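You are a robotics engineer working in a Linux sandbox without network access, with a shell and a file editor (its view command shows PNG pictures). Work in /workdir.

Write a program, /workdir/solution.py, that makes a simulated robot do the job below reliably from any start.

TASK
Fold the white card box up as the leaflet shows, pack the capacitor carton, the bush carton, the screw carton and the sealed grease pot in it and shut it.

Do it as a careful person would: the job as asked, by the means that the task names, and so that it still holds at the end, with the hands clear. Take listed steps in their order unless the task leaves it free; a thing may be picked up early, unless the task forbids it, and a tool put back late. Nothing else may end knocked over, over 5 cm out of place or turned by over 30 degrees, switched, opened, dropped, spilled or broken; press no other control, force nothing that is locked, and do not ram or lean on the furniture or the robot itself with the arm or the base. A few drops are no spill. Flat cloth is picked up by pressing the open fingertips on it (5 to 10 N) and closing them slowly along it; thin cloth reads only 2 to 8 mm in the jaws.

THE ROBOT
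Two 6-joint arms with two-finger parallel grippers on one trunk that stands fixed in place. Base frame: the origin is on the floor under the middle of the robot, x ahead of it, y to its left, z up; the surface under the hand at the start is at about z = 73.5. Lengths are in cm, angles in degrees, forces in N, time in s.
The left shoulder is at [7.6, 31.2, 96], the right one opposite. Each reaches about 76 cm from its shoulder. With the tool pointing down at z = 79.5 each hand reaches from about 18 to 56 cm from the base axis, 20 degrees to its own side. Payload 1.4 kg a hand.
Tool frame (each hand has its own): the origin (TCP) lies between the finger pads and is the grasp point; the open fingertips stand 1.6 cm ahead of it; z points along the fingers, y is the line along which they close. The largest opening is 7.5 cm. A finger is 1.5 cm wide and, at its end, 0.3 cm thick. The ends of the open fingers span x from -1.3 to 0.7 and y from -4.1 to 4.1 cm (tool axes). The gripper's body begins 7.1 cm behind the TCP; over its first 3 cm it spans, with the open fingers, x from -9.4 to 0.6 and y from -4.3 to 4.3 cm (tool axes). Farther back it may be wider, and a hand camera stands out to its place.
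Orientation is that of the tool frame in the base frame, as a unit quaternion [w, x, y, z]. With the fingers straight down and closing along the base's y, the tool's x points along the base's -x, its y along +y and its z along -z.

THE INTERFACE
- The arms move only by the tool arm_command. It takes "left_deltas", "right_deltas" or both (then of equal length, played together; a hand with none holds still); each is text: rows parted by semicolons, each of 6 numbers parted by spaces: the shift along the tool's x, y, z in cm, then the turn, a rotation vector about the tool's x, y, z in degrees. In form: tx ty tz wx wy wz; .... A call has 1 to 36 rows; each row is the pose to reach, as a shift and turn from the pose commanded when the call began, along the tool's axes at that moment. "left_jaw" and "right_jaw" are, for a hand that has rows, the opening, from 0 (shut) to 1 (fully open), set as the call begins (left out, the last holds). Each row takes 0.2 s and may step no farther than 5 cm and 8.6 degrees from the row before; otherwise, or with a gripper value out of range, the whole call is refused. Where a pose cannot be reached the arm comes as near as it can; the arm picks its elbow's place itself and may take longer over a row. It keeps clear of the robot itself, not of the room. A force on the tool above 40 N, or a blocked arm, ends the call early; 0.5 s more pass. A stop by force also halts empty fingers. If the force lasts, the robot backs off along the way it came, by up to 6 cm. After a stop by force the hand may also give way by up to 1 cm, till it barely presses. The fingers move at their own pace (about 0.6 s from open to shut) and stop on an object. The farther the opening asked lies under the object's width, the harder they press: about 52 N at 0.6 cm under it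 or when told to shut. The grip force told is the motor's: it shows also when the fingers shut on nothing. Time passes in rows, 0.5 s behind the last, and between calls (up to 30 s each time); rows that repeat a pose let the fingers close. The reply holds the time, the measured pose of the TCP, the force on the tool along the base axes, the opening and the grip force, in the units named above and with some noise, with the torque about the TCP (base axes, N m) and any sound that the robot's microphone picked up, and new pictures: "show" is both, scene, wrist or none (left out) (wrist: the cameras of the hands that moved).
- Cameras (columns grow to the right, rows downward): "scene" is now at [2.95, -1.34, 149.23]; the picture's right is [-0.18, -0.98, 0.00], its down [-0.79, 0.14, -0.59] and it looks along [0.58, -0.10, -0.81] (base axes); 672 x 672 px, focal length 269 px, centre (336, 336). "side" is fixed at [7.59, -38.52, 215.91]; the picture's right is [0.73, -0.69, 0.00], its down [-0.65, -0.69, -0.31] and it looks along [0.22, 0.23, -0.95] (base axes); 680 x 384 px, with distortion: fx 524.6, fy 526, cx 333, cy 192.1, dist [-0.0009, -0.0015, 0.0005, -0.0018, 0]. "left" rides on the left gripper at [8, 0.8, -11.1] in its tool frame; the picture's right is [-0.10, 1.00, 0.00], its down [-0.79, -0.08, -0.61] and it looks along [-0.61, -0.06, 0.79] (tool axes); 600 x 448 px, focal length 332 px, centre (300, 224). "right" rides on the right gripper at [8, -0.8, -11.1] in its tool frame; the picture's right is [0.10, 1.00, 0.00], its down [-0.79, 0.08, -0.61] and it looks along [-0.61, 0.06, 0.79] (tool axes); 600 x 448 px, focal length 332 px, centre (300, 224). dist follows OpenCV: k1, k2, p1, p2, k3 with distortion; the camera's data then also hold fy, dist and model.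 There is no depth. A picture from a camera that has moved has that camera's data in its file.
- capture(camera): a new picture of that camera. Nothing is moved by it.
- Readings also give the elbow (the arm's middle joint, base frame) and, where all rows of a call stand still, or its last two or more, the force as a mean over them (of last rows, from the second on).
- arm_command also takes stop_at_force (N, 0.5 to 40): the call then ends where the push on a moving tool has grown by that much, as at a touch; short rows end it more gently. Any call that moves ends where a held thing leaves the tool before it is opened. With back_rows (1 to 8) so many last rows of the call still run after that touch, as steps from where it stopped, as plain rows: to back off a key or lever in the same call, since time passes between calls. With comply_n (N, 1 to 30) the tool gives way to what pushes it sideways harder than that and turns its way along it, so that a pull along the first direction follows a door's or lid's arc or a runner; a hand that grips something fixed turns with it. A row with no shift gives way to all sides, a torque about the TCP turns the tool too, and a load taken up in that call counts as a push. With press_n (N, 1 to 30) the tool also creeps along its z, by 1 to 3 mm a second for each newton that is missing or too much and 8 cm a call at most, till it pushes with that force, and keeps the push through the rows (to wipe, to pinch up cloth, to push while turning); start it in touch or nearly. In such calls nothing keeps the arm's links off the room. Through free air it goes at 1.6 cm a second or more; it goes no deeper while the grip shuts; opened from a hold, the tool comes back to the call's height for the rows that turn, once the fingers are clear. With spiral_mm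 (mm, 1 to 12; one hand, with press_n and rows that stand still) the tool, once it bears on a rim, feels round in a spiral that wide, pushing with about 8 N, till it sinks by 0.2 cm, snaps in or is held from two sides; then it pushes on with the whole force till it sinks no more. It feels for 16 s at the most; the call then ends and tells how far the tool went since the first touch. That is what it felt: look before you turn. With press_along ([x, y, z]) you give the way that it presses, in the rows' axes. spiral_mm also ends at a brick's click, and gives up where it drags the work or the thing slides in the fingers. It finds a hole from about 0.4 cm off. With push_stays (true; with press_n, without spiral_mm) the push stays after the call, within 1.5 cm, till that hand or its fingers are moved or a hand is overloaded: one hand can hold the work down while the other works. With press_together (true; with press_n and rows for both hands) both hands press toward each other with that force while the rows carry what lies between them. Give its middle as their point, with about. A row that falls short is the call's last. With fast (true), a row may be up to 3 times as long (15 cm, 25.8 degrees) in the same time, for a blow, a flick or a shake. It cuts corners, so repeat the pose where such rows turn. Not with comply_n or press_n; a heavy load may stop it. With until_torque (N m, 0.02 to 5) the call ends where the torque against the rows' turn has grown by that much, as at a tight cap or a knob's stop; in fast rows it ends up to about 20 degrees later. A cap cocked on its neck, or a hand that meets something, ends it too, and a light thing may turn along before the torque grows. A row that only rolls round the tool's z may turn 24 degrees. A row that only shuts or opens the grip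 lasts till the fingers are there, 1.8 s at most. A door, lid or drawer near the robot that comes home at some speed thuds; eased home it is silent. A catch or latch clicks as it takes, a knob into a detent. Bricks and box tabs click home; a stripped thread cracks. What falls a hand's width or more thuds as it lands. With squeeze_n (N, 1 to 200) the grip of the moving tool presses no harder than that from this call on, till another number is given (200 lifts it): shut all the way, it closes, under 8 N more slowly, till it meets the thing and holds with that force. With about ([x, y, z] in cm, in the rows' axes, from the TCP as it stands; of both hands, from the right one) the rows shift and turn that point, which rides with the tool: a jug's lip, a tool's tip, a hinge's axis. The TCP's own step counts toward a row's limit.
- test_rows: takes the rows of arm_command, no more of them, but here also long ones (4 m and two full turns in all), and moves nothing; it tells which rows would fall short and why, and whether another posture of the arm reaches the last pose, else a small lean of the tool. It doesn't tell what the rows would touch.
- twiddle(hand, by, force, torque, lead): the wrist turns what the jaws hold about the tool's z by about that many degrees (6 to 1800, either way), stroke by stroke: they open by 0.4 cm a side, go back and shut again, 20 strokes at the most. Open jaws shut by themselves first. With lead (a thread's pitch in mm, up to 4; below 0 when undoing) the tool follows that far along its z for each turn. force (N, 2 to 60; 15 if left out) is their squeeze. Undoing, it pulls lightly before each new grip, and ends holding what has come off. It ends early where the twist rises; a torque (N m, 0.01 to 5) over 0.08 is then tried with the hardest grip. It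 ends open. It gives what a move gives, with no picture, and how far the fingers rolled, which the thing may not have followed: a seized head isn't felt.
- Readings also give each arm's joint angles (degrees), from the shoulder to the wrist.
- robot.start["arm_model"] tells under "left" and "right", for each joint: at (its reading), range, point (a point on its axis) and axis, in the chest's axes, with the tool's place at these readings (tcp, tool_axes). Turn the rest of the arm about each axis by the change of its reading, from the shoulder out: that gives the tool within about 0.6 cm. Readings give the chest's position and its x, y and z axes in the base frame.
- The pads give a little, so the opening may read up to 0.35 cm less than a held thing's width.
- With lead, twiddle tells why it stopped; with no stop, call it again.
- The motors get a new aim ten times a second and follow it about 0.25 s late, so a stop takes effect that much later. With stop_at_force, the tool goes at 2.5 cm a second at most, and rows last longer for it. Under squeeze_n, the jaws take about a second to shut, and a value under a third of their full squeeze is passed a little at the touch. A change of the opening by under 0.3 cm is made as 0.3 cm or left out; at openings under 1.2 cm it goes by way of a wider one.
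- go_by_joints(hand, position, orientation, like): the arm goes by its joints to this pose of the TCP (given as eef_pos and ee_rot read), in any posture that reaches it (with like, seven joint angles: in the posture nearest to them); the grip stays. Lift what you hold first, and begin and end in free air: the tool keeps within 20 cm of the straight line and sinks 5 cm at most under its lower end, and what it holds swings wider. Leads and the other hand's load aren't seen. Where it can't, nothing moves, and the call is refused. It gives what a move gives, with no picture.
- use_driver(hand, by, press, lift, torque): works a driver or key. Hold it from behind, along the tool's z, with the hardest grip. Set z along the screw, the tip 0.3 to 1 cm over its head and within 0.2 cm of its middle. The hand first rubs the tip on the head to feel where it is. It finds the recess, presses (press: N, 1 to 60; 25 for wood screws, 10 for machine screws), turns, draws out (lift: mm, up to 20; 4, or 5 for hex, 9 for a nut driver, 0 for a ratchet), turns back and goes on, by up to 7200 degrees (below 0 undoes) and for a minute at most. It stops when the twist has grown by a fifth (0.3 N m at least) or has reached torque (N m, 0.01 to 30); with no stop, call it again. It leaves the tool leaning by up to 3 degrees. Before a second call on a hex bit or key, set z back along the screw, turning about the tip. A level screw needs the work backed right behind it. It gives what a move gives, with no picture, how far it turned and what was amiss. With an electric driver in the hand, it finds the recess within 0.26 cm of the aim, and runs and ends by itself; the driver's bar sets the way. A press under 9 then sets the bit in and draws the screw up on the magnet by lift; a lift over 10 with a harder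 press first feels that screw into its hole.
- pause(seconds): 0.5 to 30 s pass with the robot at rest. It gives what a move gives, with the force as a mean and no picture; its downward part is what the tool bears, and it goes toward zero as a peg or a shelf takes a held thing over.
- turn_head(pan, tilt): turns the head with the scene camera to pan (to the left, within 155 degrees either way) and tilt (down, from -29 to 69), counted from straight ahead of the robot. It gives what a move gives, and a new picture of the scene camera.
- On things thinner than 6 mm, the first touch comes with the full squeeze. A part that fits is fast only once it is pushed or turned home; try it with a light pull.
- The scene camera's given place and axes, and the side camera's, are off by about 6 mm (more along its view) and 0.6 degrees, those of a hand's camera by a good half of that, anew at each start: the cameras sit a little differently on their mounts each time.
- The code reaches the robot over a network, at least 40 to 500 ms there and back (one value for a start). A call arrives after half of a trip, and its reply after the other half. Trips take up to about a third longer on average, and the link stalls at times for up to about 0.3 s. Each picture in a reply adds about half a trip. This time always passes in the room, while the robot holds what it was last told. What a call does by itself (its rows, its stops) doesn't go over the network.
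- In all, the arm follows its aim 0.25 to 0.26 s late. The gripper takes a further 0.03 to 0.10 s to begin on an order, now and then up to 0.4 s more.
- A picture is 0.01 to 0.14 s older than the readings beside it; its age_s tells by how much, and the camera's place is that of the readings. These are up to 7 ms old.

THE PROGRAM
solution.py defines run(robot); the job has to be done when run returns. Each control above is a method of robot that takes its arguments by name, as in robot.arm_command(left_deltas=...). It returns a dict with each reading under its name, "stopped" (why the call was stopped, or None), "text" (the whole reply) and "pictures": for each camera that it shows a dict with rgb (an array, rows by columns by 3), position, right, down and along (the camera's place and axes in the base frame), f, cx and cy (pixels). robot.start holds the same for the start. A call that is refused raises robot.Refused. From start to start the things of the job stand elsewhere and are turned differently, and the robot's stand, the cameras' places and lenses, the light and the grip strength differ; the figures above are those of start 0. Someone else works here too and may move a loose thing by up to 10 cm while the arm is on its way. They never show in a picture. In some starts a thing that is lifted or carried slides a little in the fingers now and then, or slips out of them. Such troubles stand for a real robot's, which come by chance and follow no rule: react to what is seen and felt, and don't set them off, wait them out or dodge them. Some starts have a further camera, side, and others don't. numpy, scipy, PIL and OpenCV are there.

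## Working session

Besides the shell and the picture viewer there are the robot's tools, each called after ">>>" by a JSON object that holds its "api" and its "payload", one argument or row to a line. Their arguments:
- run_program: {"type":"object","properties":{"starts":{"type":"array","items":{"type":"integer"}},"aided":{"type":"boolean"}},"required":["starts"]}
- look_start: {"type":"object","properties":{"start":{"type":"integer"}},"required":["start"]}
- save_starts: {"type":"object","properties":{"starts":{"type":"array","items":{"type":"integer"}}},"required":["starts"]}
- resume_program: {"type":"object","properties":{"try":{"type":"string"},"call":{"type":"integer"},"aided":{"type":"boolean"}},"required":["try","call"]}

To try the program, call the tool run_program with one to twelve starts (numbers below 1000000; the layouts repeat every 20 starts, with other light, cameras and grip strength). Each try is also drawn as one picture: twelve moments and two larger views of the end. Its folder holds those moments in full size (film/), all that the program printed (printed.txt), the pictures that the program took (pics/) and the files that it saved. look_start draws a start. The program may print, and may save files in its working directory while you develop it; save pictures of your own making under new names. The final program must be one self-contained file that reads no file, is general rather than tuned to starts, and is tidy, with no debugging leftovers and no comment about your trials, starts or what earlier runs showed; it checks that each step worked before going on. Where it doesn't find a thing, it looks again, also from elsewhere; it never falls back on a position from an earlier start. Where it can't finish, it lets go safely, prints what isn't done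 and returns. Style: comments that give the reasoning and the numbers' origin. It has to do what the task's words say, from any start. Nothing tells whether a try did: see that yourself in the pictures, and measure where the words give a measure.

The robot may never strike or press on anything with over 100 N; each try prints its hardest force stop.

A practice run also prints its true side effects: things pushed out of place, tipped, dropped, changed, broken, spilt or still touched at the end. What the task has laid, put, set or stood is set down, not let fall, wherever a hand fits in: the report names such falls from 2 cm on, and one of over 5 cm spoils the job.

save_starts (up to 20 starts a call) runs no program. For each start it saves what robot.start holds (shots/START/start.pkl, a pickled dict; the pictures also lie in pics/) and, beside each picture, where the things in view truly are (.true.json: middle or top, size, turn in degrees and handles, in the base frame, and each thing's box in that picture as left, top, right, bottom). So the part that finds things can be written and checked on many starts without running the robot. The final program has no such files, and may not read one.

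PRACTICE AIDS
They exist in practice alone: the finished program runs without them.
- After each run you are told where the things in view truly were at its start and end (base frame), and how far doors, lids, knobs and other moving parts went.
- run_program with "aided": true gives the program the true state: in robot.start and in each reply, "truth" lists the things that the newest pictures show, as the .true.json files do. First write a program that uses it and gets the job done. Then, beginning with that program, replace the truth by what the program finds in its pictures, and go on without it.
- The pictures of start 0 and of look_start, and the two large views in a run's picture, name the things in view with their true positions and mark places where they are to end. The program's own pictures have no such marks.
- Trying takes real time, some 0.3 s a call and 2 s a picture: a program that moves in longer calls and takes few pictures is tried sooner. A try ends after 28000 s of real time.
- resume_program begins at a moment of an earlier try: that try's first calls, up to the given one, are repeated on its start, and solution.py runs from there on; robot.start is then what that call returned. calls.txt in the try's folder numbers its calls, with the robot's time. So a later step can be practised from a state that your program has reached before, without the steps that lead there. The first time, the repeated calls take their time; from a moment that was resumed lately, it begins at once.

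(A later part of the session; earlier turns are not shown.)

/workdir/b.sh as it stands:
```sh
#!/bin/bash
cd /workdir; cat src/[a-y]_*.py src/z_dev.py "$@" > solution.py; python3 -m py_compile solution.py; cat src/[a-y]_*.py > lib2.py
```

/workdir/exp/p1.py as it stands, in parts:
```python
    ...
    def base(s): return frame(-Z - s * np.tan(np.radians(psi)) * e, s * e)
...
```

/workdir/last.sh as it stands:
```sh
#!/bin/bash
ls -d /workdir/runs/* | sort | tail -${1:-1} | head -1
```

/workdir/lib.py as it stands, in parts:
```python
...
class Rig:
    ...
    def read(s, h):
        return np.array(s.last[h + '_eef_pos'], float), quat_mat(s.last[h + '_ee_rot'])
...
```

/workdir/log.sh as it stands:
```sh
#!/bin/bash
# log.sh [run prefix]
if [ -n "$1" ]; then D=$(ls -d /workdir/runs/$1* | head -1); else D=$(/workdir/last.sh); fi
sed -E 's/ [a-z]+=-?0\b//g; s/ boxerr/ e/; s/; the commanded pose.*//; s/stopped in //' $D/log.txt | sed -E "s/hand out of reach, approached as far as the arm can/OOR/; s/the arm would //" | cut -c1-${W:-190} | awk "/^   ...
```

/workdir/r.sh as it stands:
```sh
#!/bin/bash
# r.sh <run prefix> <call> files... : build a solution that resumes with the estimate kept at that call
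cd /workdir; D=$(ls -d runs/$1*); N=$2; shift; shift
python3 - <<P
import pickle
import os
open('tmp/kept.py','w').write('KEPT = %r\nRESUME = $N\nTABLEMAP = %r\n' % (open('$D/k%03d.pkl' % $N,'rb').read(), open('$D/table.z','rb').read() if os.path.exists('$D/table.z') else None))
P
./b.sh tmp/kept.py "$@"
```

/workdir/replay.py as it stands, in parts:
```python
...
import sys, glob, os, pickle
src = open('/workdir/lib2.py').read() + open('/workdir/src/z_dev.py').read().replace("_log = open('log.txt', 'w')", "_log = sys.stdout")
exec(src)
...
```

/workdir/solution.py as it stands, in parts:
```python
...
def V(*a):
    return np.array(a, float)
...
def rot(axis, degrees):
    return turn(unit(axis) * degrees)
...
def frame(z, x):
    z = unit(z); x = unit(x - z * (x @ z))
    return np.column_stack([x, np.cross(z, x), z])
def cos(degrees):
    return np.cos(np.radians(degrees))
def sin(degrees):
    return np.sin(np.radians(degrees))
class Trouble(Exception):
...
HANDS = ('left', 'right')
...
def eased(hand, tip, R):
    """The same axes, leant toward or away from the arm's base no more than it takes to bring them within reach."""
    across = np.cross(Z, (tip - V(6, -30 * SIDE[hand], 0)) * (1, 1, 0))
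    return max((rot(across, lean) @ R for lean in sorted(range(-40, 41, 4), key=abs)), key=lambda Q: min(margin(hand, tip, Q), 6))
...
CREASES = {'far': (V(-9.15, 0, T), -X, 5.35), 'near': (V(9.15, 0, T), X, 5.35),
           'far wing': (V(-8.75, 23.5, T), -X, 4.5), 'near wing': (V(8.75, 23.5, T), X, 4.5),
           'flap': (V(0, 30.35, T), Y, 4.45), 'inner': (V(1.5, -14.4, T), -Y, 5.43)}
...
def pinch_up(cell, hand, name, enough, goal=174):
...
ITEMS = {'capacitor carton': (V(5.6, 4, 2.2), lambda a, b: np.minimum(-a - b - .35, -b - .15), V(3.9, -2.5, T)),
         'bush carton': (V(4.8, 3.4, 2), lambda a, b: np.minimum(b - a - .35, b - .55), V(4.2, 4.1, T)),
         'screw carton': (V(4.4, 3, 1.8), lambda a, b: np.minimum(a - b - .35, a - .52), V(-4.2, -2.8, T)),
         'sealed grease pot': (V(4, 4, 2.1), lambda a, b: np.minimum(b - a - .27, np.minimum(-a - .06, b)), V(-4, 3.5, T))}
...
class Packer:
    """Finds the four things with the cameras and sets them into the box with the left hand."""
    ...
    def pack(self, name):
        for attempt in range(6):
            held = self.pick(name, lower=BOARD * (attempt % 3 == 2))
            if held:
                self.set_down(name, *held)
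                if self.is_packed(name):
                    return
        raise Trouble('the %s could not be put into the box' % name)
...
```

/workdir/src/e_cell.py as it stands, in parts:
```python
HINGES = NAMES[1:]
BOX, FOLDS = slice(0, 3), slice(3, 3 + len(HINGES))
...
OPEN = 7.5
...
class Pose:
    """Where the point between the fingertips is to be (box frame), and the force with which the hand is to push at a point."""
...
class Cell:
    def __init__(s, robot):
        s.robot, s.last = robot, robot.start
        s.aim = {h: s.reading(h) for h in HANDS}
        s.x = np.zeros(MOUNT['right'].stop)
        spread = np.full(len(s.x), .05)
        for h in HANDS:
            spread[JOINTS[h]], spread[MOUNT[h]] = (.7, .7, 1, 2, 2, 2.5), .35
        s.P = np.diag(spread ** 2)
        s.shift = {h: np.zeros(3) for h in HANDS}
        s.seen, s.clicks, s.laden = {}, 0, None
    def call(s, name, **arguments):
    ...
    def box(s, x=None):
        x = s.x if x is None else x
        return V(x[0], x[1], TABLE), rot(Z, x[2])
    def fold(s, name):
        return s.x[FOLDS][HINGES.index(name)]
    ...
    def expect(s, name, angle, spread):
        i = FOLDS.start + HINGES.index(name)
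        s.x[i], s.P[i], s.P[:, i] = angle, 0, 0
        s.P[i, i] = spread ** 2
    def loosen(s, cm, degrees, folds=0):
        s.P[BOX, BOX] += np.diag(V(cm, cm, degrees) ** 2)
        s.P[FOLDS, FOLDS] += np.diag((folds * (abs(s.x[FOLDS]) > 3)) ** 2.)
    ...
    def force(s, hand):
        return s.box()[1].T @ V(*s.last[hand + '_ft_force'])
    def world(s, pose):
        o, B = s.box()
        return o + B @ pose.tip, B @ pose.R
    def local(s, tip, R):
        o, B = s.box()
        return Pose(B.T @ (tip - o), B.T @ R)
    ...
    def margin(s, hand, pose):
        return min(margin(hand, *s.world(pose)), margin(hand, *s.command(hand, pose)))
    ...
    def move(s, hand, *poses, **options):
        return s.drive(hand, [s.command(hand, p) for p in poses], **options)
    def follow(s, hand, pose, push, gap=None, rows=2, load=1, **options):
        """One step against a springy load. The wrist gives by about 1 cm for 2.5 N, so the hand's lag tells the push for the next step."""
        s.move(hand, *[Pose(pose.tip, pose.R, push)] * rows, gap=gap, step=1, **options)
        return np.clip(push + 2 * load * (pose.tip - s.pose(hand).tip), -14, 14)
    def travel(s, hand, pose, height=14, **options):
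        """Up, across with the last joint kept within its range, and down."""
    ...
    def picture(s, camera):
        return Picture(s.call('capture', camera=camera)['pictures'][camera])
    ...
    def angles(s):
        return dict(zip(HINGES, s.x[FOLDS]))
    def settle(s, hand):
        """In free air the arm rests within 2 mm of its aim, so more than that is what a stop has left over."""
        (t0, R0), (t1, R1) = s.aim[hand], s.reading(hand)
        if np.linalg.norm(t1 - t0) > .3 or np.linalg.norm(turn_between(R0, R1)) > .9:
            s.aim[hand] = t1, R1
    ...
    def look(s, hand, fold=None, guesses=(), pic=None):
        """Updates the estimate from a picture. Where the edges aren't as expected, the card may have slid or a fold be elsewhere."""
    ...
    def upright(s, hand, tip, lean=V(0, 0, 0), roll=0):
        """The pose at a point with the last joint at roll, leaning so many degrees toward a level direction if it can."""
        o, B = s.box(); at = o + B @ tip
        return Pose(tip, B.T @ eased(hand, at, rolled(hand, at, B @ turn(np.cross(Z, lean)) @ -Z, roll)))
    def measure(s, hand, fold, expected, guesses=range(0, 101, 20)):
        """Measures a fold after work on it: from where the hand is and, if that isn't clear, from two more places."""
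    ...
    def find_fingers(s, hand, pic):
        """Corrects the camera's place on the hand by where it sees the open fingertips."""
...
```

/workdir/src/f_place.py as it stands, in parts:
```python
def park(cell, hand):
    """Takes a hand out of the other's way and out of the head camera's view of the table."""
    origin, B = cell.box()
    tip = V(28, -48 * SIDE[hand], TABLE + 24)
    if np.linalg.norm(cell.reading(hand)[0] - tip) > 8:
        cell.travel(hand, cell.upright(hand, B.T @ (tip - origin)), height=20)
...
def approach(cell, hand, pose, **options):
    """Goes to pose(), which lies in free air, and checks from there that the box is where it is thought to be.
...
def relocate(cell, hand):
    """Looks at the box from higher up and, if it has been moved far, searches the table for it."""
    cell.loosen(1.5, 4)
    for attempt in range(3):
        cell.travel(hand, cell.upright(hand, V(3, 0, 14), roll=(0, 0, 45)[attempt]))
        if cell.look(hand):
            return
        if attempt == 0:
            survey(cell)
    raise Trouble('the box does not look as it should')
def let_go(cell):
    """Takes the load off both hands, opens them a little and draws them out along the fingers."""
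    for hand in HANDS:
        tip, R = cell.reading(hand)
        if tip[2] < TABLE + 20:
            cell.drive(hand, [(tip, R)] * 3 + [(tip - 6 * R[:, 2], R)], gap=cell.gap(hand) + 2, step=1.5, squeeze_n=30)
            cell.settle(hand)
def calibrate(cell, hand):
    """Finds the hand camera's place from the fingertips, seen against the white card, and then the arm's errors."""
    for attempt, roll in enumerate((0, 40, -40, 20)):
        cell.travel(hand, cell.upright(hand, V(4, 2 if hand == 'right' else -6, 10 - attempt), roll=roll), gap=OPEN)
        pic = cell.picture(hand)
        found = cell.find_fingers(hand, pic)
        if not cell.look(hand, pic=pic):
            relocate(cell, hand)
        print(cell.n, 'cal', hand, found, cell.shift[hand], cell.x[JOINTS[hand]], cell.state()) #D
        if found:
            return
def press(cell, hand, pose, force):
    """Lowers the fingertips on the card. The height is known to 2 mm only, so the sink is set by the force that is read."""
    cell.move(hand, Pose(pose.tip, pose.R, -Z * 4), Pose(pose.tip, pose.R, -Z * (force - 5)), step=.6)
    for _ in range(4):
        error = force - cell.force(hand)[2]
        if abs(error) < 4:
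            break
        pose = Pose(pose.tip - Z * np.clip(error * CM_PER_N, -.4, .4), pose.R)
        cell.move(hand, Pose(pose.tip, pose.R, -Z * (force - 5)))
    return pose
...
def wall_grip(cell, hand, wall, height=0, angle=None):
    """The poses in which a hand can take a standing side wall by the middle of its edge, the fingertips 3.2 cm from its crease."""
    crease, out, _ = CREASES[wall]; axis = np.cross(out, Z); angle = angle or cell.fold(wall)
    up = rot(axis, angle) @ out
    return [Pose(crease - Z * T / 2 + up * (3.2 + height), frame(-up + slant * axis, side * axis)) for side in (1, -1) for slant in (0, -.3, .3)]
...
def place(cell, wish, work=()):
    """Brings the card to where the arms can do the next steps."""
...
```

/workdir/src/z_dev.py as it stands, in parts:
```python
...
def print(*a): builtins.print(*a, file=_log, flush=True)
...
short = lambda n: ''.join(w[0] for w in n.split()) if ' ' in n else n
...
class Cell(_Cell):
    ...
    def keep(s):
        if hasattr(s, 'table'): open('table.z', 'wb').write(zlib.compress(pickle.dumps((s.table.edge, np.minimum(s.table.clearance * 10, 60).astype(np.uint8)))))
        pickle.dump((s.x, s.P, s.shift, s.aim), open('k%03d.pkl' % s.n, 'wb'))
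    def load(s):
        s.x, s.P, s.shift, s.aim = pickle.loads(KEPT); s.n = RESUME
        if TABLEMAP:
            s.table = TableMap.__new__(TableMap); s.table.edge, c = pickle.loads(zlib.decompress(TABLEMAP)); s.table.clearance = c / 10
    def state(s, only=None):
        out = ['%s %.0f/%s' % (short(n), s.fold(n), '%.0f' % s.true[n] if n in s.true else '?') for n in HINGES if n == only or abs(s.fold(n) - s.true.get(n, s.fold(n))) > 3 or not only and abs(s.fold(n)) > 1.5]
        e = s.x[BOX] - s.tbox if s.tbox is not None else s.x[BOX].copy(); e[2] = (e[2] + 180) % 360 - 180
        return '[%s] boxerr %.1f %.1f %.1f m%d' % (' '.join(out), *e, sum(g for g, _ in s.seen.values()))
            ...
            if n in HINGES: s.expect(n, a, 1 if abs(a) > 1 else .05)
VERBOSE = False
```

```bash
cd /workdir && cat > src/h_ears.py <<'E'


# ---------------------------------------------------------------------------------------------------------------------
# Leaflet steps 2 and 3: side walls and ears
# ---------------------------------------------------------------------------------------------------------------------

FOLDING_PLACE = V(42, -20, 180)                             # here the right hand reaches all ears and wings, and the left the front


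def fold_side_walls(cell):
    """A wall has to be bent to about 160 degrees to rest nearly upright. The first one also becomes the handle by which
    the card is turned, for the near wall is within the wrist's reach only with the card turned to about 165 degrees."""
    park(cell, 'left')
    calibrate(cell, 'right')
    for wall, spot in (('far', FOLDING_PLACE), ('near', V(44, -18, 165))):
        if cell.fold(wall) < 75:
            place(cell, spot, work=[[(-16.5, y) for y in (-4, 0, 4)]] if wall == 'far' else ())
            if not cell.calibrated['left']:                 # while the card is flat and shows the most white
                park(cell, 'right')
                calibrate(cell, 'left')
                park(cell, 'left')
            pinch_up(cell, wall, 82, 162)


def pin(cell, hand, pose, force):
    """Holds the card down on the table with the shut fingers."""
    approach(cell, hand, lambda: Pose(pose.tip + 8 * Z, pose.R), gap=0)
    cell.move(hand, Pose(pose.tip + 2.5 * Z, pose.R))
    press(cell, hand, pose, force)
    print(cell.n, 'pin', hand, cell.force(hand), cell.pose(hand).tip) #D


def unpin(cell, hand, pose):
    cell.move(hand, Pose(pose.tip, pose.R, -Z * 4), Pose(pose.tip + Z * 2, pose.R), step=.8)


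def fold_ear(cell, wall, end, hand='right'):
    """One finger sweeps the ear round from outside. Then the jaws take ear and wall between them and squeeze the ear
    to about 160 degrees, from where it springs back to a right angle."""
    name = wall + ' ' + end
    out, along = CREASES[wall][1], (-Y if end == 'front' else Y)
    gap, slant, first = (4, .36, -24) if end == 'front' else (6, 0, -38)   # in front, the other hand leaves less room
    R = frame(-Z + slant * along, -along)

    def pose(finger, angle, radius, height, hinge=9.4):
        """The inner (1) or outer (-1) fingertip at that angle and radius from the ear's crease."""
        tip = (out * (hinge - radius * sin(angle) - finger * gap / 2) + Z * height
               + along * (8.33 + radius * cos(angle) + slant * max(3.5 - height, 0)))
        at, Q = cell.world(Pose(tip, R))
        return cell.local(at, eased(hand, at, Q))

    cell.travel(hand, pose(1, first, 5.4, 7.5), height=8, gap=gap, squeeze_n=15)
    cell.loosen(.2, .5)
    cell.look(hand)
    if cell.fold(name) < 45:
        cell.move(hand, pose(1, first, 5.4, 1.1), *[pose(1, angle, 4.6 - angle / 200, 1.1) for angle in np.linspace(0, 105, 10)],
                  pose(1, 90, 4.4, 1.5), pose(1, 50, 4.6, 2), pose(1, 40, 4.8, 7.5), step=1.5)
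    gap = 6
    last = pose(-1, 135, 4, 2.6, 9.15)
    cell.move(hand, pose(-1, 18, 4.6, 7.5, 9.7), *[pose(-1, angle, 4.2, 2.6, 9.7) for angle in range(18, 110, 18)], last, gap=gap, step=2)
    cell.move(hand, *[last] * 5, gap=1.4 if end == 'front' else 1.1)
    cell.move(hand, *[last] * 4, pose(-1, 135, 4, 5.5, 9.15), pose(-1, 100, 3, 8, 9.15), gap=gap)
    cell.expect(wall, cell.fold(wall), 4)
    cell.expect(name, 88, 8)


def fold_ears(cell):
    """The left hand holds the card down, at the end away from the ears that the right one works on."""
    holds = {'back': Pose(V(2, -7.2, T), frame(-Z + .5 * Y, X)), 'front': Pose(V(3, -18, T), frame(-Z + .9 * Y, X))}
    park(cell, 'left')
    place(cell, FOLDING_PLACE, work=[[(1.5, -22.5), (-15.8, 23.5)]])
    for attempt in range(3):
        todo = {end: [wall for wall in ('near', 'far') if cell.fold(wall + ' ' + end) < 80] for end in holds}
        if not any(todo.values()):
            return
        for end in filter(todo.get, holds):
            cell.travel('right', cell.upright('right', V(0, 16, 10)), height=10)
            pin(cell, 'left', holds[end], 20)
            for wall in todo[end]:
                fold_ear(cell, wall, end)
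            cell.travel('right', cell.upright('right', V(0, 16, 10)), height=10)
            unpin(cell, 'left', holds[end])
        park(cell, 'left')
        for end in holds:
            for wall in todo[end]:
                cell.measure('right', wall + ' ' + end, cell.fold(wall + ' ' + end))
    if min(cell.fold(name) for name in HINGES if name.endswith((' front', ' back'))) < 70:
        raise Trouble('an ear does not stay in')
E
cat > src/i_front.py <<'E'


# ---------------------------------------------------------------------------------------------------------------------
# Leaflet steps 4 to 6: the front wall is rolled over the ears
# ---------------------------------------------------------------------------------------------------------------------

FLOOR_PIN = Pose(V(3.3, 2, T), frame(-Z - .42 * Y, X))      # leans back from the left hand, its flare clear of the back ears


def square_wall(cell, wall, hand='right'):
    """A crease rests anywhere within 3.5 degrees of its set, so a wall that was last pushed upright stays 7 degrees steeper.
    That matters: under 78 degrees, the ear's corner jams the inner wall."""
    k = max(range(6), key=lambda k: min(cell.margin(hand, wall_grip(cell, hand, wall, angle=91)[k]), 15) - 3 * (k % 3 > 0))
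    above, grip = wall_grip(cell, hand, wall, 4.5, 86)[k], wall_grip(cell, hand, wall, angle=91)[k]
    approach(cell, hand, lambda: above, height=9, gap=4, squeeze_n=15)
    cell.move(hand, grip, step=1.5)
    cell.move(hand, *[grip] * 4, gap=0)
    cell.move(hand, *[grip] * 4, above, gap=3.5, step=1.5)
    cell.loosen(.3, 1)
    cell.expect(wall, 83, 3)


def strip(front, top, inner, along):
    """The point so far down the inner wall, on its outer face, with the three creases at these angles."""
    point = V(0, -8.65, T / 2)
    for length, angle in ((5.32, front), (.67, front + top), (along, front + top + inner)):
        point = point + length * V(0, -cos(angle), sin(angle))
    return point - T / 2 * V(0, sin(angle), cos(angle))


def leaning(lead, lean, gap=0):
    """The leading finger's tip at a point, the hand leaning out of the box."""
    return Pose(lead + 2 * X - V(0, cos(lean), sin(lean)) * gap / 2, rot(X, lean) @ frame(-Z - .5 * X, X))


def say(cell, t, hand='left'): #D
    cell.picture(hand); p = cell.pose(hand); y = p.R[:, 1] * np.sign(p.R[1, 1]) #D
    print(cell.n, t, 'lead', (p.tip + y * cell.gap(hand) / 2)[1:], 'g', cell.gap(hand), cell.force(hand).round(), ' '.join('%s %.0f' % (short(n), cell.true.get(n, -1)) for n in ('front', 'top', 'inner', 'near', 'far', 'near front', 'far front'))) #D
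    cell.keep() #D


def raise_front(cell, hand='left'):
    """Takes the hooked inner wall and lifts the front wall by it, so that it rests high enough for a finger to get under it."""
    def holding(front, slope, along=2.2):
        return leaning(strip(front, 3, slope - front - 3, along) + T / 2 * V(0, sin(slope), cos(slope)), 90 - slope)

    cell.travel(hand, holding(0, cell.fold('inner'), 8), gap=2.4, squeeze_n=30)
    cell.loosen(.2, .5)
    cell.look(hand)
    say(cell, 'hover') #D
    hook, push = cell.fold('inner'), V(0, 0, 3)
    cell.move(hand, holding(0, hook, 6.5), holding(0, hook), step=1.5)
    cell.move(hand, *[holding(0, hook)] * 5, gap=0)
    for front in (12, 24, 36, 48, 58, 66, 73, 73):
        push = cell.follow(hand, holding(front, min(hook + front, 88)), push)
    say(cell, 'up') #D
    cell.move(hand, holding(58, 88), *[holding(36, 85)] * 3, step=1)
    cell.move(hand, *[holding(36, 85)] * 3, holding(36, 85, 8), gap=3)
    cell.settle(hand)
    cell.expect('front', 36, 6)
    say(cell, 'let go') #D


def roll_front(cell, hand='left'):
    """The leading finger pushes the inner wall over the ears and down inside, while the other one keeps the front wall up.
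    The front wall must stay short of upright till the inner wall is past the ears, or it would push them flat."""
    push = V(0, 1, 0)

    def go(pose, gap=None, tries=3):
        nonlocal push
        for _ in range(tries):
            push = cell.follow(hand, pose, push, gap)
            if np.linalg.norm((cell.pose(hand).tip - pose.tip)[1:]) < .25:
                break

    cell.move(hand, leaning(V(0, -18, 11), 30, 5.3), *[leaning(V(0, -16.5, 6.8), 40, 5.3)] * 2, gap=5.3, squeeze_n=30)
    for creases, lean in (((38, 4, 54), 40), ((52, 6, 62), 40), ((64, 7, 68), 33), ((72, 7, 73), 25)):
        go(leaning(strip(*creases, 3.6), lean, 5.3), tries=2)
    say(cell, 'roll') #D
    for front, top, hook, lean, play in ((74, 8, 90, 16, .6), (75, 9, 102, 9, .4), (76, 10, 114, 4, .4),
                                         (80, 10, 126, 2, .3), (85, 12, 138, 0, .1), (88, 25, 152, 0, .1)):
        lead = strip(front, top, hook - top, min(hook / 24, 4.3))
        gap = ((lead[1] + 8.65) * sin(front) + (lead[2] - T / 2) * cos(front) + T / 2) / sin(front + lean) + play
        go(leaning(lead, lean, gap), gap)
        say(cell, '%d %d %s' % (front, hook, push.round())) #D
        if cell.force(hand)[2] > 30:
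            raise Trouble('the inner wall jams on an ear')
    last = leaning(V(0, -7.85, 2), 0, .95)
    for _ in range(3):
        cell.move(hand, *[last] * 4, gap=0, squeeze_n=40)
        if cell.gap(hand) < 1.1:                            # front wall, ear and inner wall together are 0.95 cm thick
            break
    say(cell, 'shut') #D
    cell.move(hand, *[last] * 4, gap=1.25)
    cell.settle(hand)
    cell.move(hand, last, last)


def press_home(cell):
    """The right hand presses the wall's top down with the level flare of its fingers. The left one holds the walls
    together, and eases and squeezes in turn so that the two tabs slip into their slots. Tells whether both clicked."""
    hold = leaning(V(0, -7.85, 1.3), 0, .95)
    ridge = Pose(V(-6, -9.2, 5.8), frame(-Z - .75 * Y - .1 * X, -Y))
    for name, angle in (('front', 90), ('top', 80), ('inner', 180), ('near', 89), ('far', 89), ('near front', 90), ('far front', 90)):
        cell.expect(name, angle, 1)
    cell.move('left', hold, hold, step=.5)
    unpin(cell, 'right', FLOOR_PIN)
    cell.move('right', Pose(FLOOR_PIN.tip + 8 * Z, FLOOR_PIN.R), Pose(V(-6, 3, 10), frame(-Z - .5 * Y - .1 * X, X - Y)),
              Pose(V(-6, 1, 10), ridge.R), Pose(ridge.tip + 2 * Z, ridge.R))
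    cell.settle('right')
    cell.move('right', ridge, step=.7)
    press(cell, 'right', ridge, 26)
    say(cell, 'pressed %s %s' % (cell.pose('right').tip, cell.force('right'))) #D
    for _ in range(4):
        cell.move('left', *[hold] * 4, gap=0, squeeze_n=10)
        cell.move('left', *[hold] * 4, gap=1.3, squeeze_n=30)
        say(cell, 'eased %d' % cell.clicks) #D
        if cell.clicks >= 2:
            break
    cell.move('right', Pose(ridge.tip, ridge.R, -4 * Z), Pose(ridge.tip + 3 * Z, ridge.R), Pose(ridge.tip + V(1, 12, 6), ridge.R))
    cell.move('left', *[hold] * 3, leaning(V(0, -7.85, 9), 0, .95), gap=4)
    say(cell, 'open') #D
    return cell.clicks >= 2


def fold_front(cell):
    """The inner wall is first creased into a hook on the table. Unhooked, it would be the front wall's crease that gives
    under the push, till the ears are flattened."""
    park(cell, 'left')
    if cell.fold('front') < 25:
        pinch_up(cell, 'inner', 44, 98)
    for wall in ('far', 'near'):
        square_wall(cell, wall)
    pin(cell, 'right', FLOOR_PIN, 22)
    print(cell.n, cell.state()) #D
    if cell.fold('front') < 25:
        raise_front(cell)
    roll_front(cell)
    if not press_home(cell):
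        raise Trouble('the tabs did not click')
E
cat > src/k_lid.py <<'E'


# ---------------------------------------------------------------------------------------------------------------------
# Leaflet steps 7 to 9: back wall, wings, flap and lid
# ---------------------------------------------------------------------------------------------------------------------

def heading(angle):
    """The direction in which a panel of the lid's chain points when the creases before it add up to that angle."""
    return V(0, cos(angle), sin(angle))


def lid_point(back, lid, along, out=0):
    """The point so far along the lid and so far off its outer face."""
    return V(0, 8.65, T / 2) + 5.25 * heading(back) + along * heading(back + lid) + (out + T / 2) * heading(back + lid - 90)


def front_pose(point, lean=0):
    """The left hand's pose for work on the front wall and the flap: jaws across the wall, leaning out of the box."""
    return Pose(point + 1.5 * X, rot(X, lean) @ frame(-Z - .5 * X, X))


def pushing(back, lid, along=15, clear=0, gap=0):
    """The right hand's leading finger behind the lid. While the lid is flatter than the finger, its side bears on the lid's end."""
    out = .3 + (16.45 - along) * np.tan(np.radians(max(0, 52 - back - lid)))
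    return Pose(lid_point(back, lid, along, out + clear) + 1.5 * X + heading(-45) * gap / 2, frame(-Z - Y - .8 * X, X))


def tell(cell, t, cam='scene'): #D
    cell.picture(cam); cell.keep() #D
    print(cell.n, t, 'R', cell.pose('right').tip[1:], cell.force('right').round(), 'L', cell.pose('left').tip[1:], cell.force('left').round(), 'box', (cell.tbox - cell.x[BOX])[:2], #D
          ' '.join('%s %.0f' % (short(n), cell.true.get(n, -1)) for n in ('back', 'lid', 'flap', 'near wing', 'far wing'))) #D


def crease_lid(cell):
    """Wings and flap are creased while the table still backs the lid. The wings have to rest upright to enter the box.
    The flap is left at about 55 degrees, for it is its spring against the front wall that holds the lid shut."""
    park(cell, 'left')
    for name, enough, goal in (('far wing', 86, 166), ('near wing', 86, 166), ('flap', 45, 108)):
        pinch_up(cell, name, enough, goal)


def hold_front(cell):
    """The box weighs far less than it takes to bend its back crease, so the left hand clamps it."""
    approach(cell, 'left', lambda: front_pose(V(0, -8.33, 8)), height=10, gap=3.5, squeeze_n=30)
    grip = front_pose(V(0, -8.33, 2.5))
    cell.move('left', grip, step=1.5)
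    cell.move('left', *[grip] * 5, gap=0)
    if not .5 < cell.gap('left') < 1.3:
        raise Trouble('the left hand has missed the front wall')


def lift_lid(cell):
    """Lifts the lid by its flap as far as the arm reaches. It then rests high enough for a finger to get behind it."""
    flap = cell.fold('flap')

    def grip(total, off=0):
        lid = min(total / 5, 11)                            # the lid's own crease gives a little
        tip = lid_point(total - lid, lid, 16.4, -T / 2) + (1.3 + off) * heading(total + flap) - X
        return Pose(tip, frame(-heading(total + flap) - .35 * X, X))

    cell.travel('right', grip(0, 5.5), gap=3, squeeze_n=15)
    cell.loosen(.2, .5)
    cell.look('right')
    cell.move('right', grip(0), step=1.5)
    cell.move('right', *[grip(0)] * 5, gap=0)
    cell.move('right', *[grip(total) for total in (*range(5, 81, 5), *range(75, 24, -5))])
    cell.move('right', *[grip(25)] * 3, grip(25, 6), gap=4)
    cell.settle('right')
    cell.expect('back', 21, 6)
    cell.expect('lid', 0, 2)


def outside_lid(total):
    """A place behind the lid and beyond the arc of its flap."""
    return pushing(total - 6, 0, 21.5, clear=0 if total > 58 else 1.5 - 5 * np.tan(np.radians(total - 58)))


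def sweep_lid(cell):
    """Gets behind the lid and pushes it up to 66 degrees. The lid's own crease takes a seventh of the angle."""
    total = cell.fold('back') + cell.fold('lid')
    cell.travel('right', outside_lid(total), height=26, gap=0)
    cell.expect('back', cell.fold('back'), 6)
    found = cell.look('right', 'back', range(0, 61, 15))
    print(cell.n, 'behind', found, cell.state()) #D
    total = cell.fold('back') + cell.fold('lid')
    if total < 14:
        raise Trouble('the lid has not come up')
    cell.move('right', outside_lid(total), pushing(total, 0, clear=1.2),
              *[pushing(angle * 6 / 7, angle / 7) for angle in np.linspace(total, 66, 7)], step=2)


def raise_back(cell):
    """Creases the back wall upright. It springs back half way, which leaves the box open for packing."""
    park(cell, 'right')
    hold_front(cell)
    if cell.fold('back') < 14:
        lift_lid(cell)
    sweep_lid(cell)
    way = [pushing(*step) for step in ((66, 10, 14), (74, 8, 11), (82, 5, 6), (90, 0, 0))]
    cell.move('right', *way, way[-1], step=2)
    tell(cell, 'upright') #D
    cell.move('right', *way[::-1], pushing(56, 6), pushing(46, 0), pushing(42, 0, clear=1.2), outside_lid(42), step=2)
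    cell.move('left', *[front_pose(V(0, -8.33, 2.5))] * 3, front_pose(V(0, -8.33, 8)), gap=2.6, step=1.5)
    cell.settle('left')
    cell.expect('back', 46, 5)
    cell.expect('lid', 0, 3)
    tell(cell, 'free') #D


def cornered(lid, behind):
    """The right hand's leading finger on the lid, and its other one so far behind the back wall."""
    return pushing(90, lid, (5.3 - behind) / sin(lid), gap=OPEN)


def lower_lid(cell):
    """Brings the back wall up and the lid down to 66 degrees, where the push is steep enough for the table's friction
    to hold the box. Till then the left jaws straddle the front wall, leaning out of the flap's way."""
    gap = 1.7

    def straddle(lean, height, off=0):
        return front_pose(V(0, -8.83, height) + heading(lean) * gap / 2 + heading(lean + 90) * off, lean)

    cell.move('right', *[pushing(back, 10, along, gap=OPEN) for back, along in ((66, 14), (70, 13.5), (74, 12.5), (77, 11.5))],
              step=2, gap=OPEN)
    cell.move('left', *[straddle(0, 2.5)] * 2, straddle(0, 4.3), straddle(18, 4.5), straddle(35, 4.6), *[straddle(48, 4.6)] * 2,
              gap=gap, step=1, swing=5)
    tell(cell, 'guide') #D
    cell.move('right', *[pushing(*step, gap=OPEN) for step in ((84, 10, 10.5), (90, 12, 10), (90, 19, 9.3), (90, 26, 8.5), (90, 33, 7.5))],
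              *[cornered(lid, 1.2) for lid in (40, 48, 56)], cornered(62, .6), *[cornered(68, -.3)] * 2, step=.8)
    tell(cell, 'cornered') #D
    cell.move('left', straddle(48, 4.6, 2), straddle(48, 4.6, 5), front_pose(V(1.5, -14, 10), 40), front_pose(V(6.5, -13, 11), 25), step=1.5)
    for name, angle, spread in (('back', 90, 1), ('lid', 64, 6), ('flap', cell.fold('flap'), 4)):
        cell.expect(name, angle, spread)
    cell.loosen(.5, 1.5)
    found = cell.look('left', 'flap')
    print(cell.n, 'seen', found, cell.state(), cell.spread('lid')) #D
    tell(cell, 'seen') #D


def tucking(lid, flap, lean=15, depth=3.0, off=0):
    """One left fingertip on the lid and the other so far down the flap. Gives the pose and the opening."""
    angle = 88 + lid + flap                                 # pushed from the front, the back wall gives 2 degrees
    on_flap = lid_point(88, lid, 16.45, -T / 2) + depth * heading(angle) + T / 2 * heading(angle - 90)
    gap = (lid_point(88, lid, 0) - on_flap) @ heading(lid - 2) / cos(lid - 2 - lean)
    return front_pose(on_flap + gap / 2 * heading(lean) + (.2 + off) * heading(lean + 90), lean), gap


def tuck_flap(cell):
    """The left jaws fork the lid's front edge, turn the flap in and bring it down behind the front wall. The flap needs
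    93 degrees to clear the wall and loses its spring beyond 120, so it is aimed between them. The right hand backs the box."""
    lid, flap = cell.fold('lid'), cell.fold('flap')
    above = tucking(lid, flap, off=2.5)[0]
    cell.move('left', Pose(V(8, -13, above.tip[2] + 1), above.R), Pose(above.tip + Z, above.R), above, gap=5.2)
    cell.move('left', tucking(lid, flap)[0], tucking((lid + 70) / 2, flap + 10)[0], tucking(70, 76)[0], step=.7)
    cell.move('right', *[cornered(68, -.1)] * 2, step=.5)
    tell(cell, 'down') #D
    push, backstop, origin = V(0, 0, 0), cell.world(cell.pose('right'))[0], cell.x[:2].copy()
    for step in ((70, 86), (70, 96), (71, 104), (72, 108, 16), (74, 108, 18, 2.9), (77, 106, 21, 2.6), (80, 100, 24, 2.2)):
        pose, gap = tucking(*step)
        for _ in range(2):
            push = cell.follow('left', pose, push, gap)
            cell.x[:2] = origin + (cell.world(cell.pose('right'))[0] - backstop)[:2]
        tell(cell, 'tuck %s' % (step[:2],), 'left') #D
    cell.move('left', *[on_lid(81)] * 2, gap=OPEN)
    cell.move('left', on_lid(86), *[on_lid(92)] * 2, step=.5)
    tell(cell, 'shut') #D
    cell.move('left', on_lid(92, 1), on_lid(92, 6), step=.7)
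    behind = cell.pose('right')
    cell.move('right', Pose(behind.tip + V(0, 3, 3), behind.R), Pose(behind.tip + V(0, 8, 10), behind.R))
    tell(cell, 'off') #D


def on_lid(lid, off=0):
    """The open left hand's inner fingertip on the lid, 3.5 cm from its front edge."""
    return front_pose(lid_point(88, lid, 13, .2 + off) - heading(15) * OPEN / 2, 15)


def shut_box(cell):
    park(cell, 'right')
    hold_front(cell)
    sweep_lid(cell)
    lower_lid(cell)
    tuck_flap(cell)
    for name, angle in (('back', 89), ('lid', 92), ('flap', 87)):
        cell.expect(name, angle, 3)
    park(cell, 'right')
    cell.travel('left', cell.upright('left', V(6, -12, 14)), gap=OPEN)
    cell.loosen(.5, 1.5)
    print(cell.n, 'final', cell.look('left'), cell.state(), cell.spread('lid')) #D
    park(cell, 'left')
    tell(cell, 'parked') #D
E
cat > src/m_run.py <<'E'


# ---------------------------------------------------------------------------------------------------------------------
# The job
# ---------------------------------------------------------------------------------------------------------------------

def pack_all(cell):
    """The left hand reaches all of the box's floor only while the box's middle is within 51 cm of that arm's base."""
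    park(cell, 'left')
    x = max(39, cell.table.edge[0] + 9)
    place(cell, V(x, 30 - np.sqrt(50.8 ** 2 - (x - 6) ** 2), 183))
    park(cell, 'right')
    packer = Packer(cell)
    for name in ITEMS:
        packer.pack(name)


STEPS = (('finding the card', survey), ('the side walls', fold_side_walls), ('the ears', fold_ears), ('the front wall', fold_front),
         ('creasing the wings and the flap', crease_lid), ('the back wall', raise_back), ('packing', pack_all), ('shutting the lid', shut_box))


def run(robot):
    cell = Cell(robot)
    first = cell.begin() #D
    for done, (name, step) in enumerate(STEPS):
        if done < first: continue #D
        for attempt in range(3):
            try:
                cell.mark(name) #D
                if attempt and done:
                    relocate(cell, 'right')
                step(cell)
                break
            except (Trouble, np.linalg.LinAlgError) as trouble:
                print('%s: %s' % (name, trouble))
                let_go(cell)
                if attempt >= TRIES - 1: return #D
        else:
            print('Not done:', ', '.join(name for name, _ in STEPS[done:]))
            return
    print('The box is folded, packed and shut.')
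E
python3 - <<'E'
def sub(f, a, b, n=1):
    s = open(f).read(); assert a in s, (f, a); open(f, 'w').write(s.replace(a, b, n))
sub('src/e_cell.py', "        s.seen, s.clicks, s.laden", "        s.calibrated = dict.fromkeys(HANDS, False)\n        s.seen, s.clicks, s.laden")
sub('src/f_place.py', '''    for attempt, roll in enumerate((0, 40, -40, 20)):
        cell.travel(''', '''    for attempt, roll in enumerate((0, 40, -40, 20)):
        if cell.calibrated[hand]:
            return
        cell.travel(''')
sub('src/f_place.py', '''        found = cell.find_fingers(hand, pic)
''', '''        found = cell.calibrated[hand] = cell.find_fingers(hand, pic)
''')
sub('src/f_place.py', '''        if found:
            return
def press''', 'def press')
sub('src/f_place.py', '''    cell.loosen(1.5, 4)
''', '''    park(cell, 'left' if hand == 'right' else 'right')
    cell.loosen(1.5, 4)
''')
sub('src/z_dev.py', "VERBOSE = False", '''    def begin(s):
        s.allow = 4
        if 'RESUME' not in globals(): return 0
        s.load(); s.calibrated = dict.fromkeys(HANDS, True)
        return FIRST
    def mark(s, name):
        s.keep(); print('=====', s.n, name, s.state())
TRIES = 2''')
E
cat > exp/l2.py <<'E'
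def run(robot):
    c = Cell(robot); c.load(); c.allow = 2
    raise_back(c)
    c.keep(); print('=====', c.n)
    shut_box(c)
E
./r.sh 072_start8 452 exp/l2.py && grep -n "Refused" solution.py
```

```text
344:        except s.robot.Refused as refusal:
```

```bash
cd /workdir && python3 - <<'E'
def sub(f, a, b, n=1):
    s = open(f).read(); assert a in s, (f, a); open(f, 'w').write(s.replace(a, b, n))
sub('src/k_lid.py', "    return pushing(total - 6, 0, 21.5, clear=0 if total > 58 else 1.5 - 5 * np.tan(np.radians(total - 58)))", "    return Pose(lid_point(total, 0, 21.5, 2) + 1.5 * X, pushing(0, 0).R)")
sub('exp/l2.py', "    raise_back(c)", "    print(robot.Refused); raise_back(c)")
E
./r.sh 072_start8 452 exp/l2.py
```

```text
(no output)
```

>>> {"api": "resume_program", "payload": {
  "try": "072_start8",
  "call": 452,
  "aided": true
}}

```text
start 8: the program ran to its end; ended at 889 s after 72 calls; force stops 0; side effects: none; picture: runs/080_start8/film.png
truly, at the start (base frame, cm): white card box middle [40.6, -18.4, 73.6], turned -178.0 degrees; capacitor carton middle [55.3, 15.7, 75.8], turned -123.0 degrees; white card box inside top [40.6, -18.6, 73.8], turned -178.0 degrees; bush carton middle [46.4, 13.2, 75.7], turned -123.0 degrees; screw carton middle [46.1, 21.8, 75.6], turned -123.0 degrees; sealed grease pot middle [38.1, 18.7, 75.7], turned -123.0 degrees; white card box right front ear middle [28.4, -7.6, 73.6], turned to -0.0 degrees (shut 90.0, open 0.0); white card box right side middle [28.8, -18.9, 73.6], turned to -0.0 degrees (shut 90.0, open 0.0); white card box front wall middle [40.2, -7.1, 73.6], turned to -0.0 degrees (shut 90.0, open 0.0); white card box wall top middle [40.1, -4.1, 73.6], turned to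 -0.0 degrees (shut 90.0, open 0.0); white card box inner wall middle [40.0, -1.2, 73.6], turned to -0.0 degrees (shut 90.0, open 0.0); white card box right back ear middle [29.2, -30.1, 73.6], turned to 0.0 degrees (shut 90.0, open 0.0); white card box back wall middle [41.0, -29.8, 73.6], turned to -0.0 degrees (shut 90.0, open 0.0); white card box left front ear middle [52.0, -6.8, 73.6], turned to -0.0 degrees (shut 90.0, open 0.0); white card box left side middle [52.4, -18.0, 73.6], turned to 0.0 degrees (shut 90.0, open 0.0); white card box right lid wing middle [30.6, -41.3, 73.6], turned to 0.0 degrees (shut 90.0, open 0.0)
truly, at the end (base frame, cm): white card box middle [43.2, -4.8, 73.6], turned -168.0 degrees; capacitor carton middle [55.3, 15.7, 75.8], turned -123.0 degrees; white card box inside top [43.2, -5.0, 73.8], turned -168.0 degrees; bush carton middle [46.4, 13.2, 75.7], turned -123.0 degrees; screw carton middle [46.1, 21.8, 75.6], turned -123.0 degrees; sealed grease pot middle [38.1, 18.7, 75.7], turned -123.0 degrees; white card box right lid wing middle [37.6, -21.8, 85.0], turned to 83.8 degrees (shut 90.0, open 0.0); white card box lid flap middle [47.2, -23.8, 92.2], turned to 77.6 degrees (shut 90.0, open 0.0); white card box lid middle [46.7, -21.5, 83.7], turned to 27.3 degrees (shut 90.0, open 0.0); white card box right back ear middle [38.8, -14.3, 76.4], turned to 88.4 degrees (shut 90.0, open 0.0); white card box left lid wing middle [55.0, -18.1, 85.0], turned to 85.4 degrees (shut 90.0, open 0.0); spares board middle [47.1, 16.9, 74.1], turned -123.0 degrees; white card box back wall middle [45.4, -15.5, 75.1], turned to 33.4 degrees (shut 90.0, open 0.0)
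truly, parts that move: white card box right front ear turns from 90 (shut) to 0 (open) degrees: -0 at the start, -0 to 90.1 on the way, 89.6 at the end; white card box right side turns from 90 (shut) to 0 (open) degrees: -0 at the start, -0 to 88.8 on the way, 88.6 at the end; white card box front wall turns from 90 (shut) to 0 (open) degrees: -0 at the start, -0 to 90.5 on the way, 89.7 at the end; white card box wall top turns from 90 (shut) to 0 (open) degrees: -0 at the start, -0 to 79.8 on the way, 74.5 at the end; white card box inner wall turns from 90 (shut) to 0 (open) degrees: -0 at the start, -0 to 104.5 on the way, 104.4 at the end; white card box right back ear turns from 90 (shut) to 0 (open) degrees: 0 at the start, 0 to 108.2 on the way, 88.4 at the end; white card box back wall turns from 90 (shut) to 0 (open) degrees: -0 at the start, -0 to 73.7 on the way, 33.4 at the end; white card box left front ear turns from 90 (shut) to 0 (open) degrees: -0 at the start, -0 to 90 on the way, 89.6 at the end
```

```bash
cd /workdir && W=200 ./log.sh 080_start8 | head -40
```

```text
<class '__main__.Refused'>
465 behind False [front 90/90 top 83/80 inner 180/180 back 21/-0 flap 63/62 near 88/89 nf 90/? nb 89/88 nw 89/89 far 89/89 ff 90/90 fb 91/90 fw 92/92] e 0.1 0.4 1.0 m15
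   ! 466  ['right OOR: row 1 (row 1: joint 4 at its end (1 is at the shoulder); short by 0.4 cm and 1.0 degrees)']
468 upright R [8.94 6.9 ] [ 3.  8. 14.] L [-9.38  2.57] [-1. -6.  2.] box [0.3  0.82] back 63 lid 59 flap 62 nw 89 fw 92
471 free R [29.96 16.51] [ 2. -4. -1.] L [-8.53  7.9 ] [-5.  6. -2.] box [0.1  0.02] back 63 lid 26 flap 62 nw 89 fw 91
===== 471
478 behind False [front 90/90 top 83/76 inner 180/180 back 40/23 lid -1/25 flap 62/62 near 88/89 nf 90/? nb 89/89 nw 89/89 far 89/89 ff 90/90 fb 91/91 fw 92/91] e -0.0 0.7 -0.1 m12
482 guide R [13.58 14.09] [-2.  3. -1.] L [-8.36  4.93] [1. 0. 1.] box [-0.09 -0.6 ] back 49 lid 47 flap 62 nw 89 fw 91
484 cornered R [5.59 9.87] [ 1. 23. 24.] L [-9.15  4.72] [  0. -11.   8.] box [2.01 1.1 ] back 68 lid 57 flap 62 nw 86 fw 88
   ! 485 row 3 (left hand): the held thing left the tool
487 seen False [front 90/90 top 83/74 inner 180/179 back 89/73 lid 63/55 flap 63/62 near 89/89 nf 90/90 nb 89/89 nw 89/84 far 88/89 ff 90/90 fb 92/91 fw 92/85] e -0.0 0.1 0.4 m80 2.3513017633835713
488 seen R [6.73 9.99] [1. 1. 4.] L [-12.57  10.88] [-0. -1. -4.] box [ 0.01 -0.12] back 73 lid 55 flap 62 nw 84 fw 85
492 down R [ 5.59 10.15] [2. 1. 1.] L [-6.38 10.2 ] [-1. -4.  2.] box [1.01 2.08] back 70 lid 56 flap 109 nw 84 fw 85
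495 tuck (70, 86) R [ 5.59 10.13] [2. 2. 2.] L [-5.73  9.81] [ 1. -8. -0.] box [0.91 2.07] back 70 lid 56 flap 118 nw 84 fw 85
498 tuck (70, 96) R [ 5.59 10.14] [2. 2. 3.] L [-4.96  9.61] [ 1. -6. -0.] box [0.81 2.16] back 70 lid 56 flap 127 nw 84 fw 85
501 tuck (71, 104) R [ 5.59 10.14] [2. 1. 3.] L [-4.39  9.29] [-2.  1.  0.] box [0.81 2.16] back 70 lid 56 flap 134 nw 84 fw 85
504 tuck (72, 108) R [ 5.59 10.14] [1. 1. 4.] L [-4.49  8.89] [-3.  4.  0.] box [0.81 2.15] back 70 lid 56 flap 133 nw 84 fw 85
507 tuck (74, 108) R [ 5.59 10.14] [2. 2. 2.] L [-4.6   8.56] [ 1. -5. -0.] box [0.81 2.14] back 70 lid 56 flap 130 nw 84 fw 85
510 tuck (77, 106) R [ 5.59 10.13] [1. 1. 2.] L [-5.04  8.01] [-1.  1. -0.] box [0.81 2.13] back 70 lid 56 flap 116 nw 84 fw 85
513 tuck (80, 100) R [ 5.59 10.12] [-0.  1.  2.] L [-5.61  7.52] [ 1. -3. -1.] box [0.84 2.13] back 70 lid 56 flap 96 nw 84 fw 85
516 shut R [ 5.68 10.24] [-0.  2.  3.] L [-7.68  6.41] [ 4. -4. 25.] box [0.74 2.83] back 66 lid 56 flap 108 nw 84 fw 85
519 off R [14.72 24.  ] [ 3. -6. -1.] L [-8.09 10.5 ] [ 1. -0. -3.] box [-1.66 14.03] back 33 lid 27 flap 78 nw 84 fw 85
521 final False [front 90/90 top 83/74 inner 180/179 back 89/33 lid 92/27 flap 87/78 near 89/89 nf 90/90 nb 89/88 nw 89/84 far 88/89 ff 90/90 fb 92/90 fw 92/85] e 1.7 -14.0 -1.6 m7 3.0
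524 parked R [27.35 23.  ] [-1.  3.  1.] L [-68.94  23.87] [ 4.  2. -2.] box [-1.66 14.03] back 33 lid 27 flap 78 nw 84 fw 85
```

View /workdir/runs/080_start8/film.png

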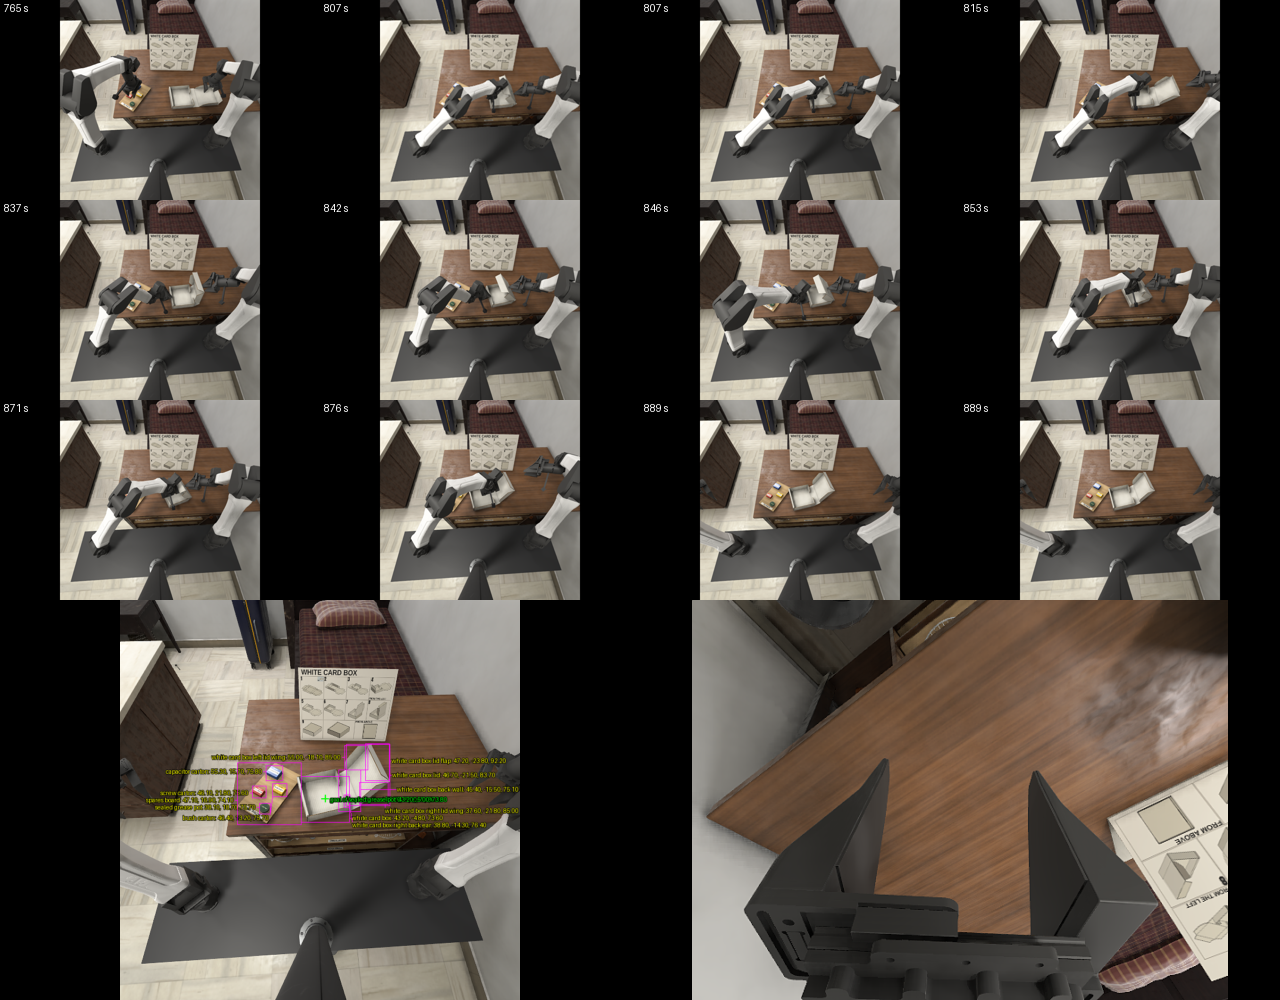

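```bash
cd /workdir && cat > exp/l3.py <<'E'
def run(robot):
    c = cell = Cell(robot); c.load(); c.allow = 2
    hold_front(c); lift_lid(c); tell(c, 'lifted')
    total = 21
    cell.travel('right', outside_lid(total), height=26, gap=0); tell(c, 'outside', 'right')
    cell.move('right', pushing(total, 0, clear=1.2)); tell(c, 'start', 'right')
    for a in (36, 51, 66):
        cell.move('right', pushing((a - 7) * 6 / 7, (a - 7) / 7), pushing(a * 6 / 7, a / 7), step=2); tell(c, a)
    for s in ((66, 10, 14), (70, 9, 12.5), (74, 8, 11), (77, 7, 9), (80, 6, 7), (83, 4, 5)):
        cell.move('right', pushing(*s), step=2); tell(c, s)
E
./r.sh 072_start8 452 exp/l3.py
```

```text
(no output)
```

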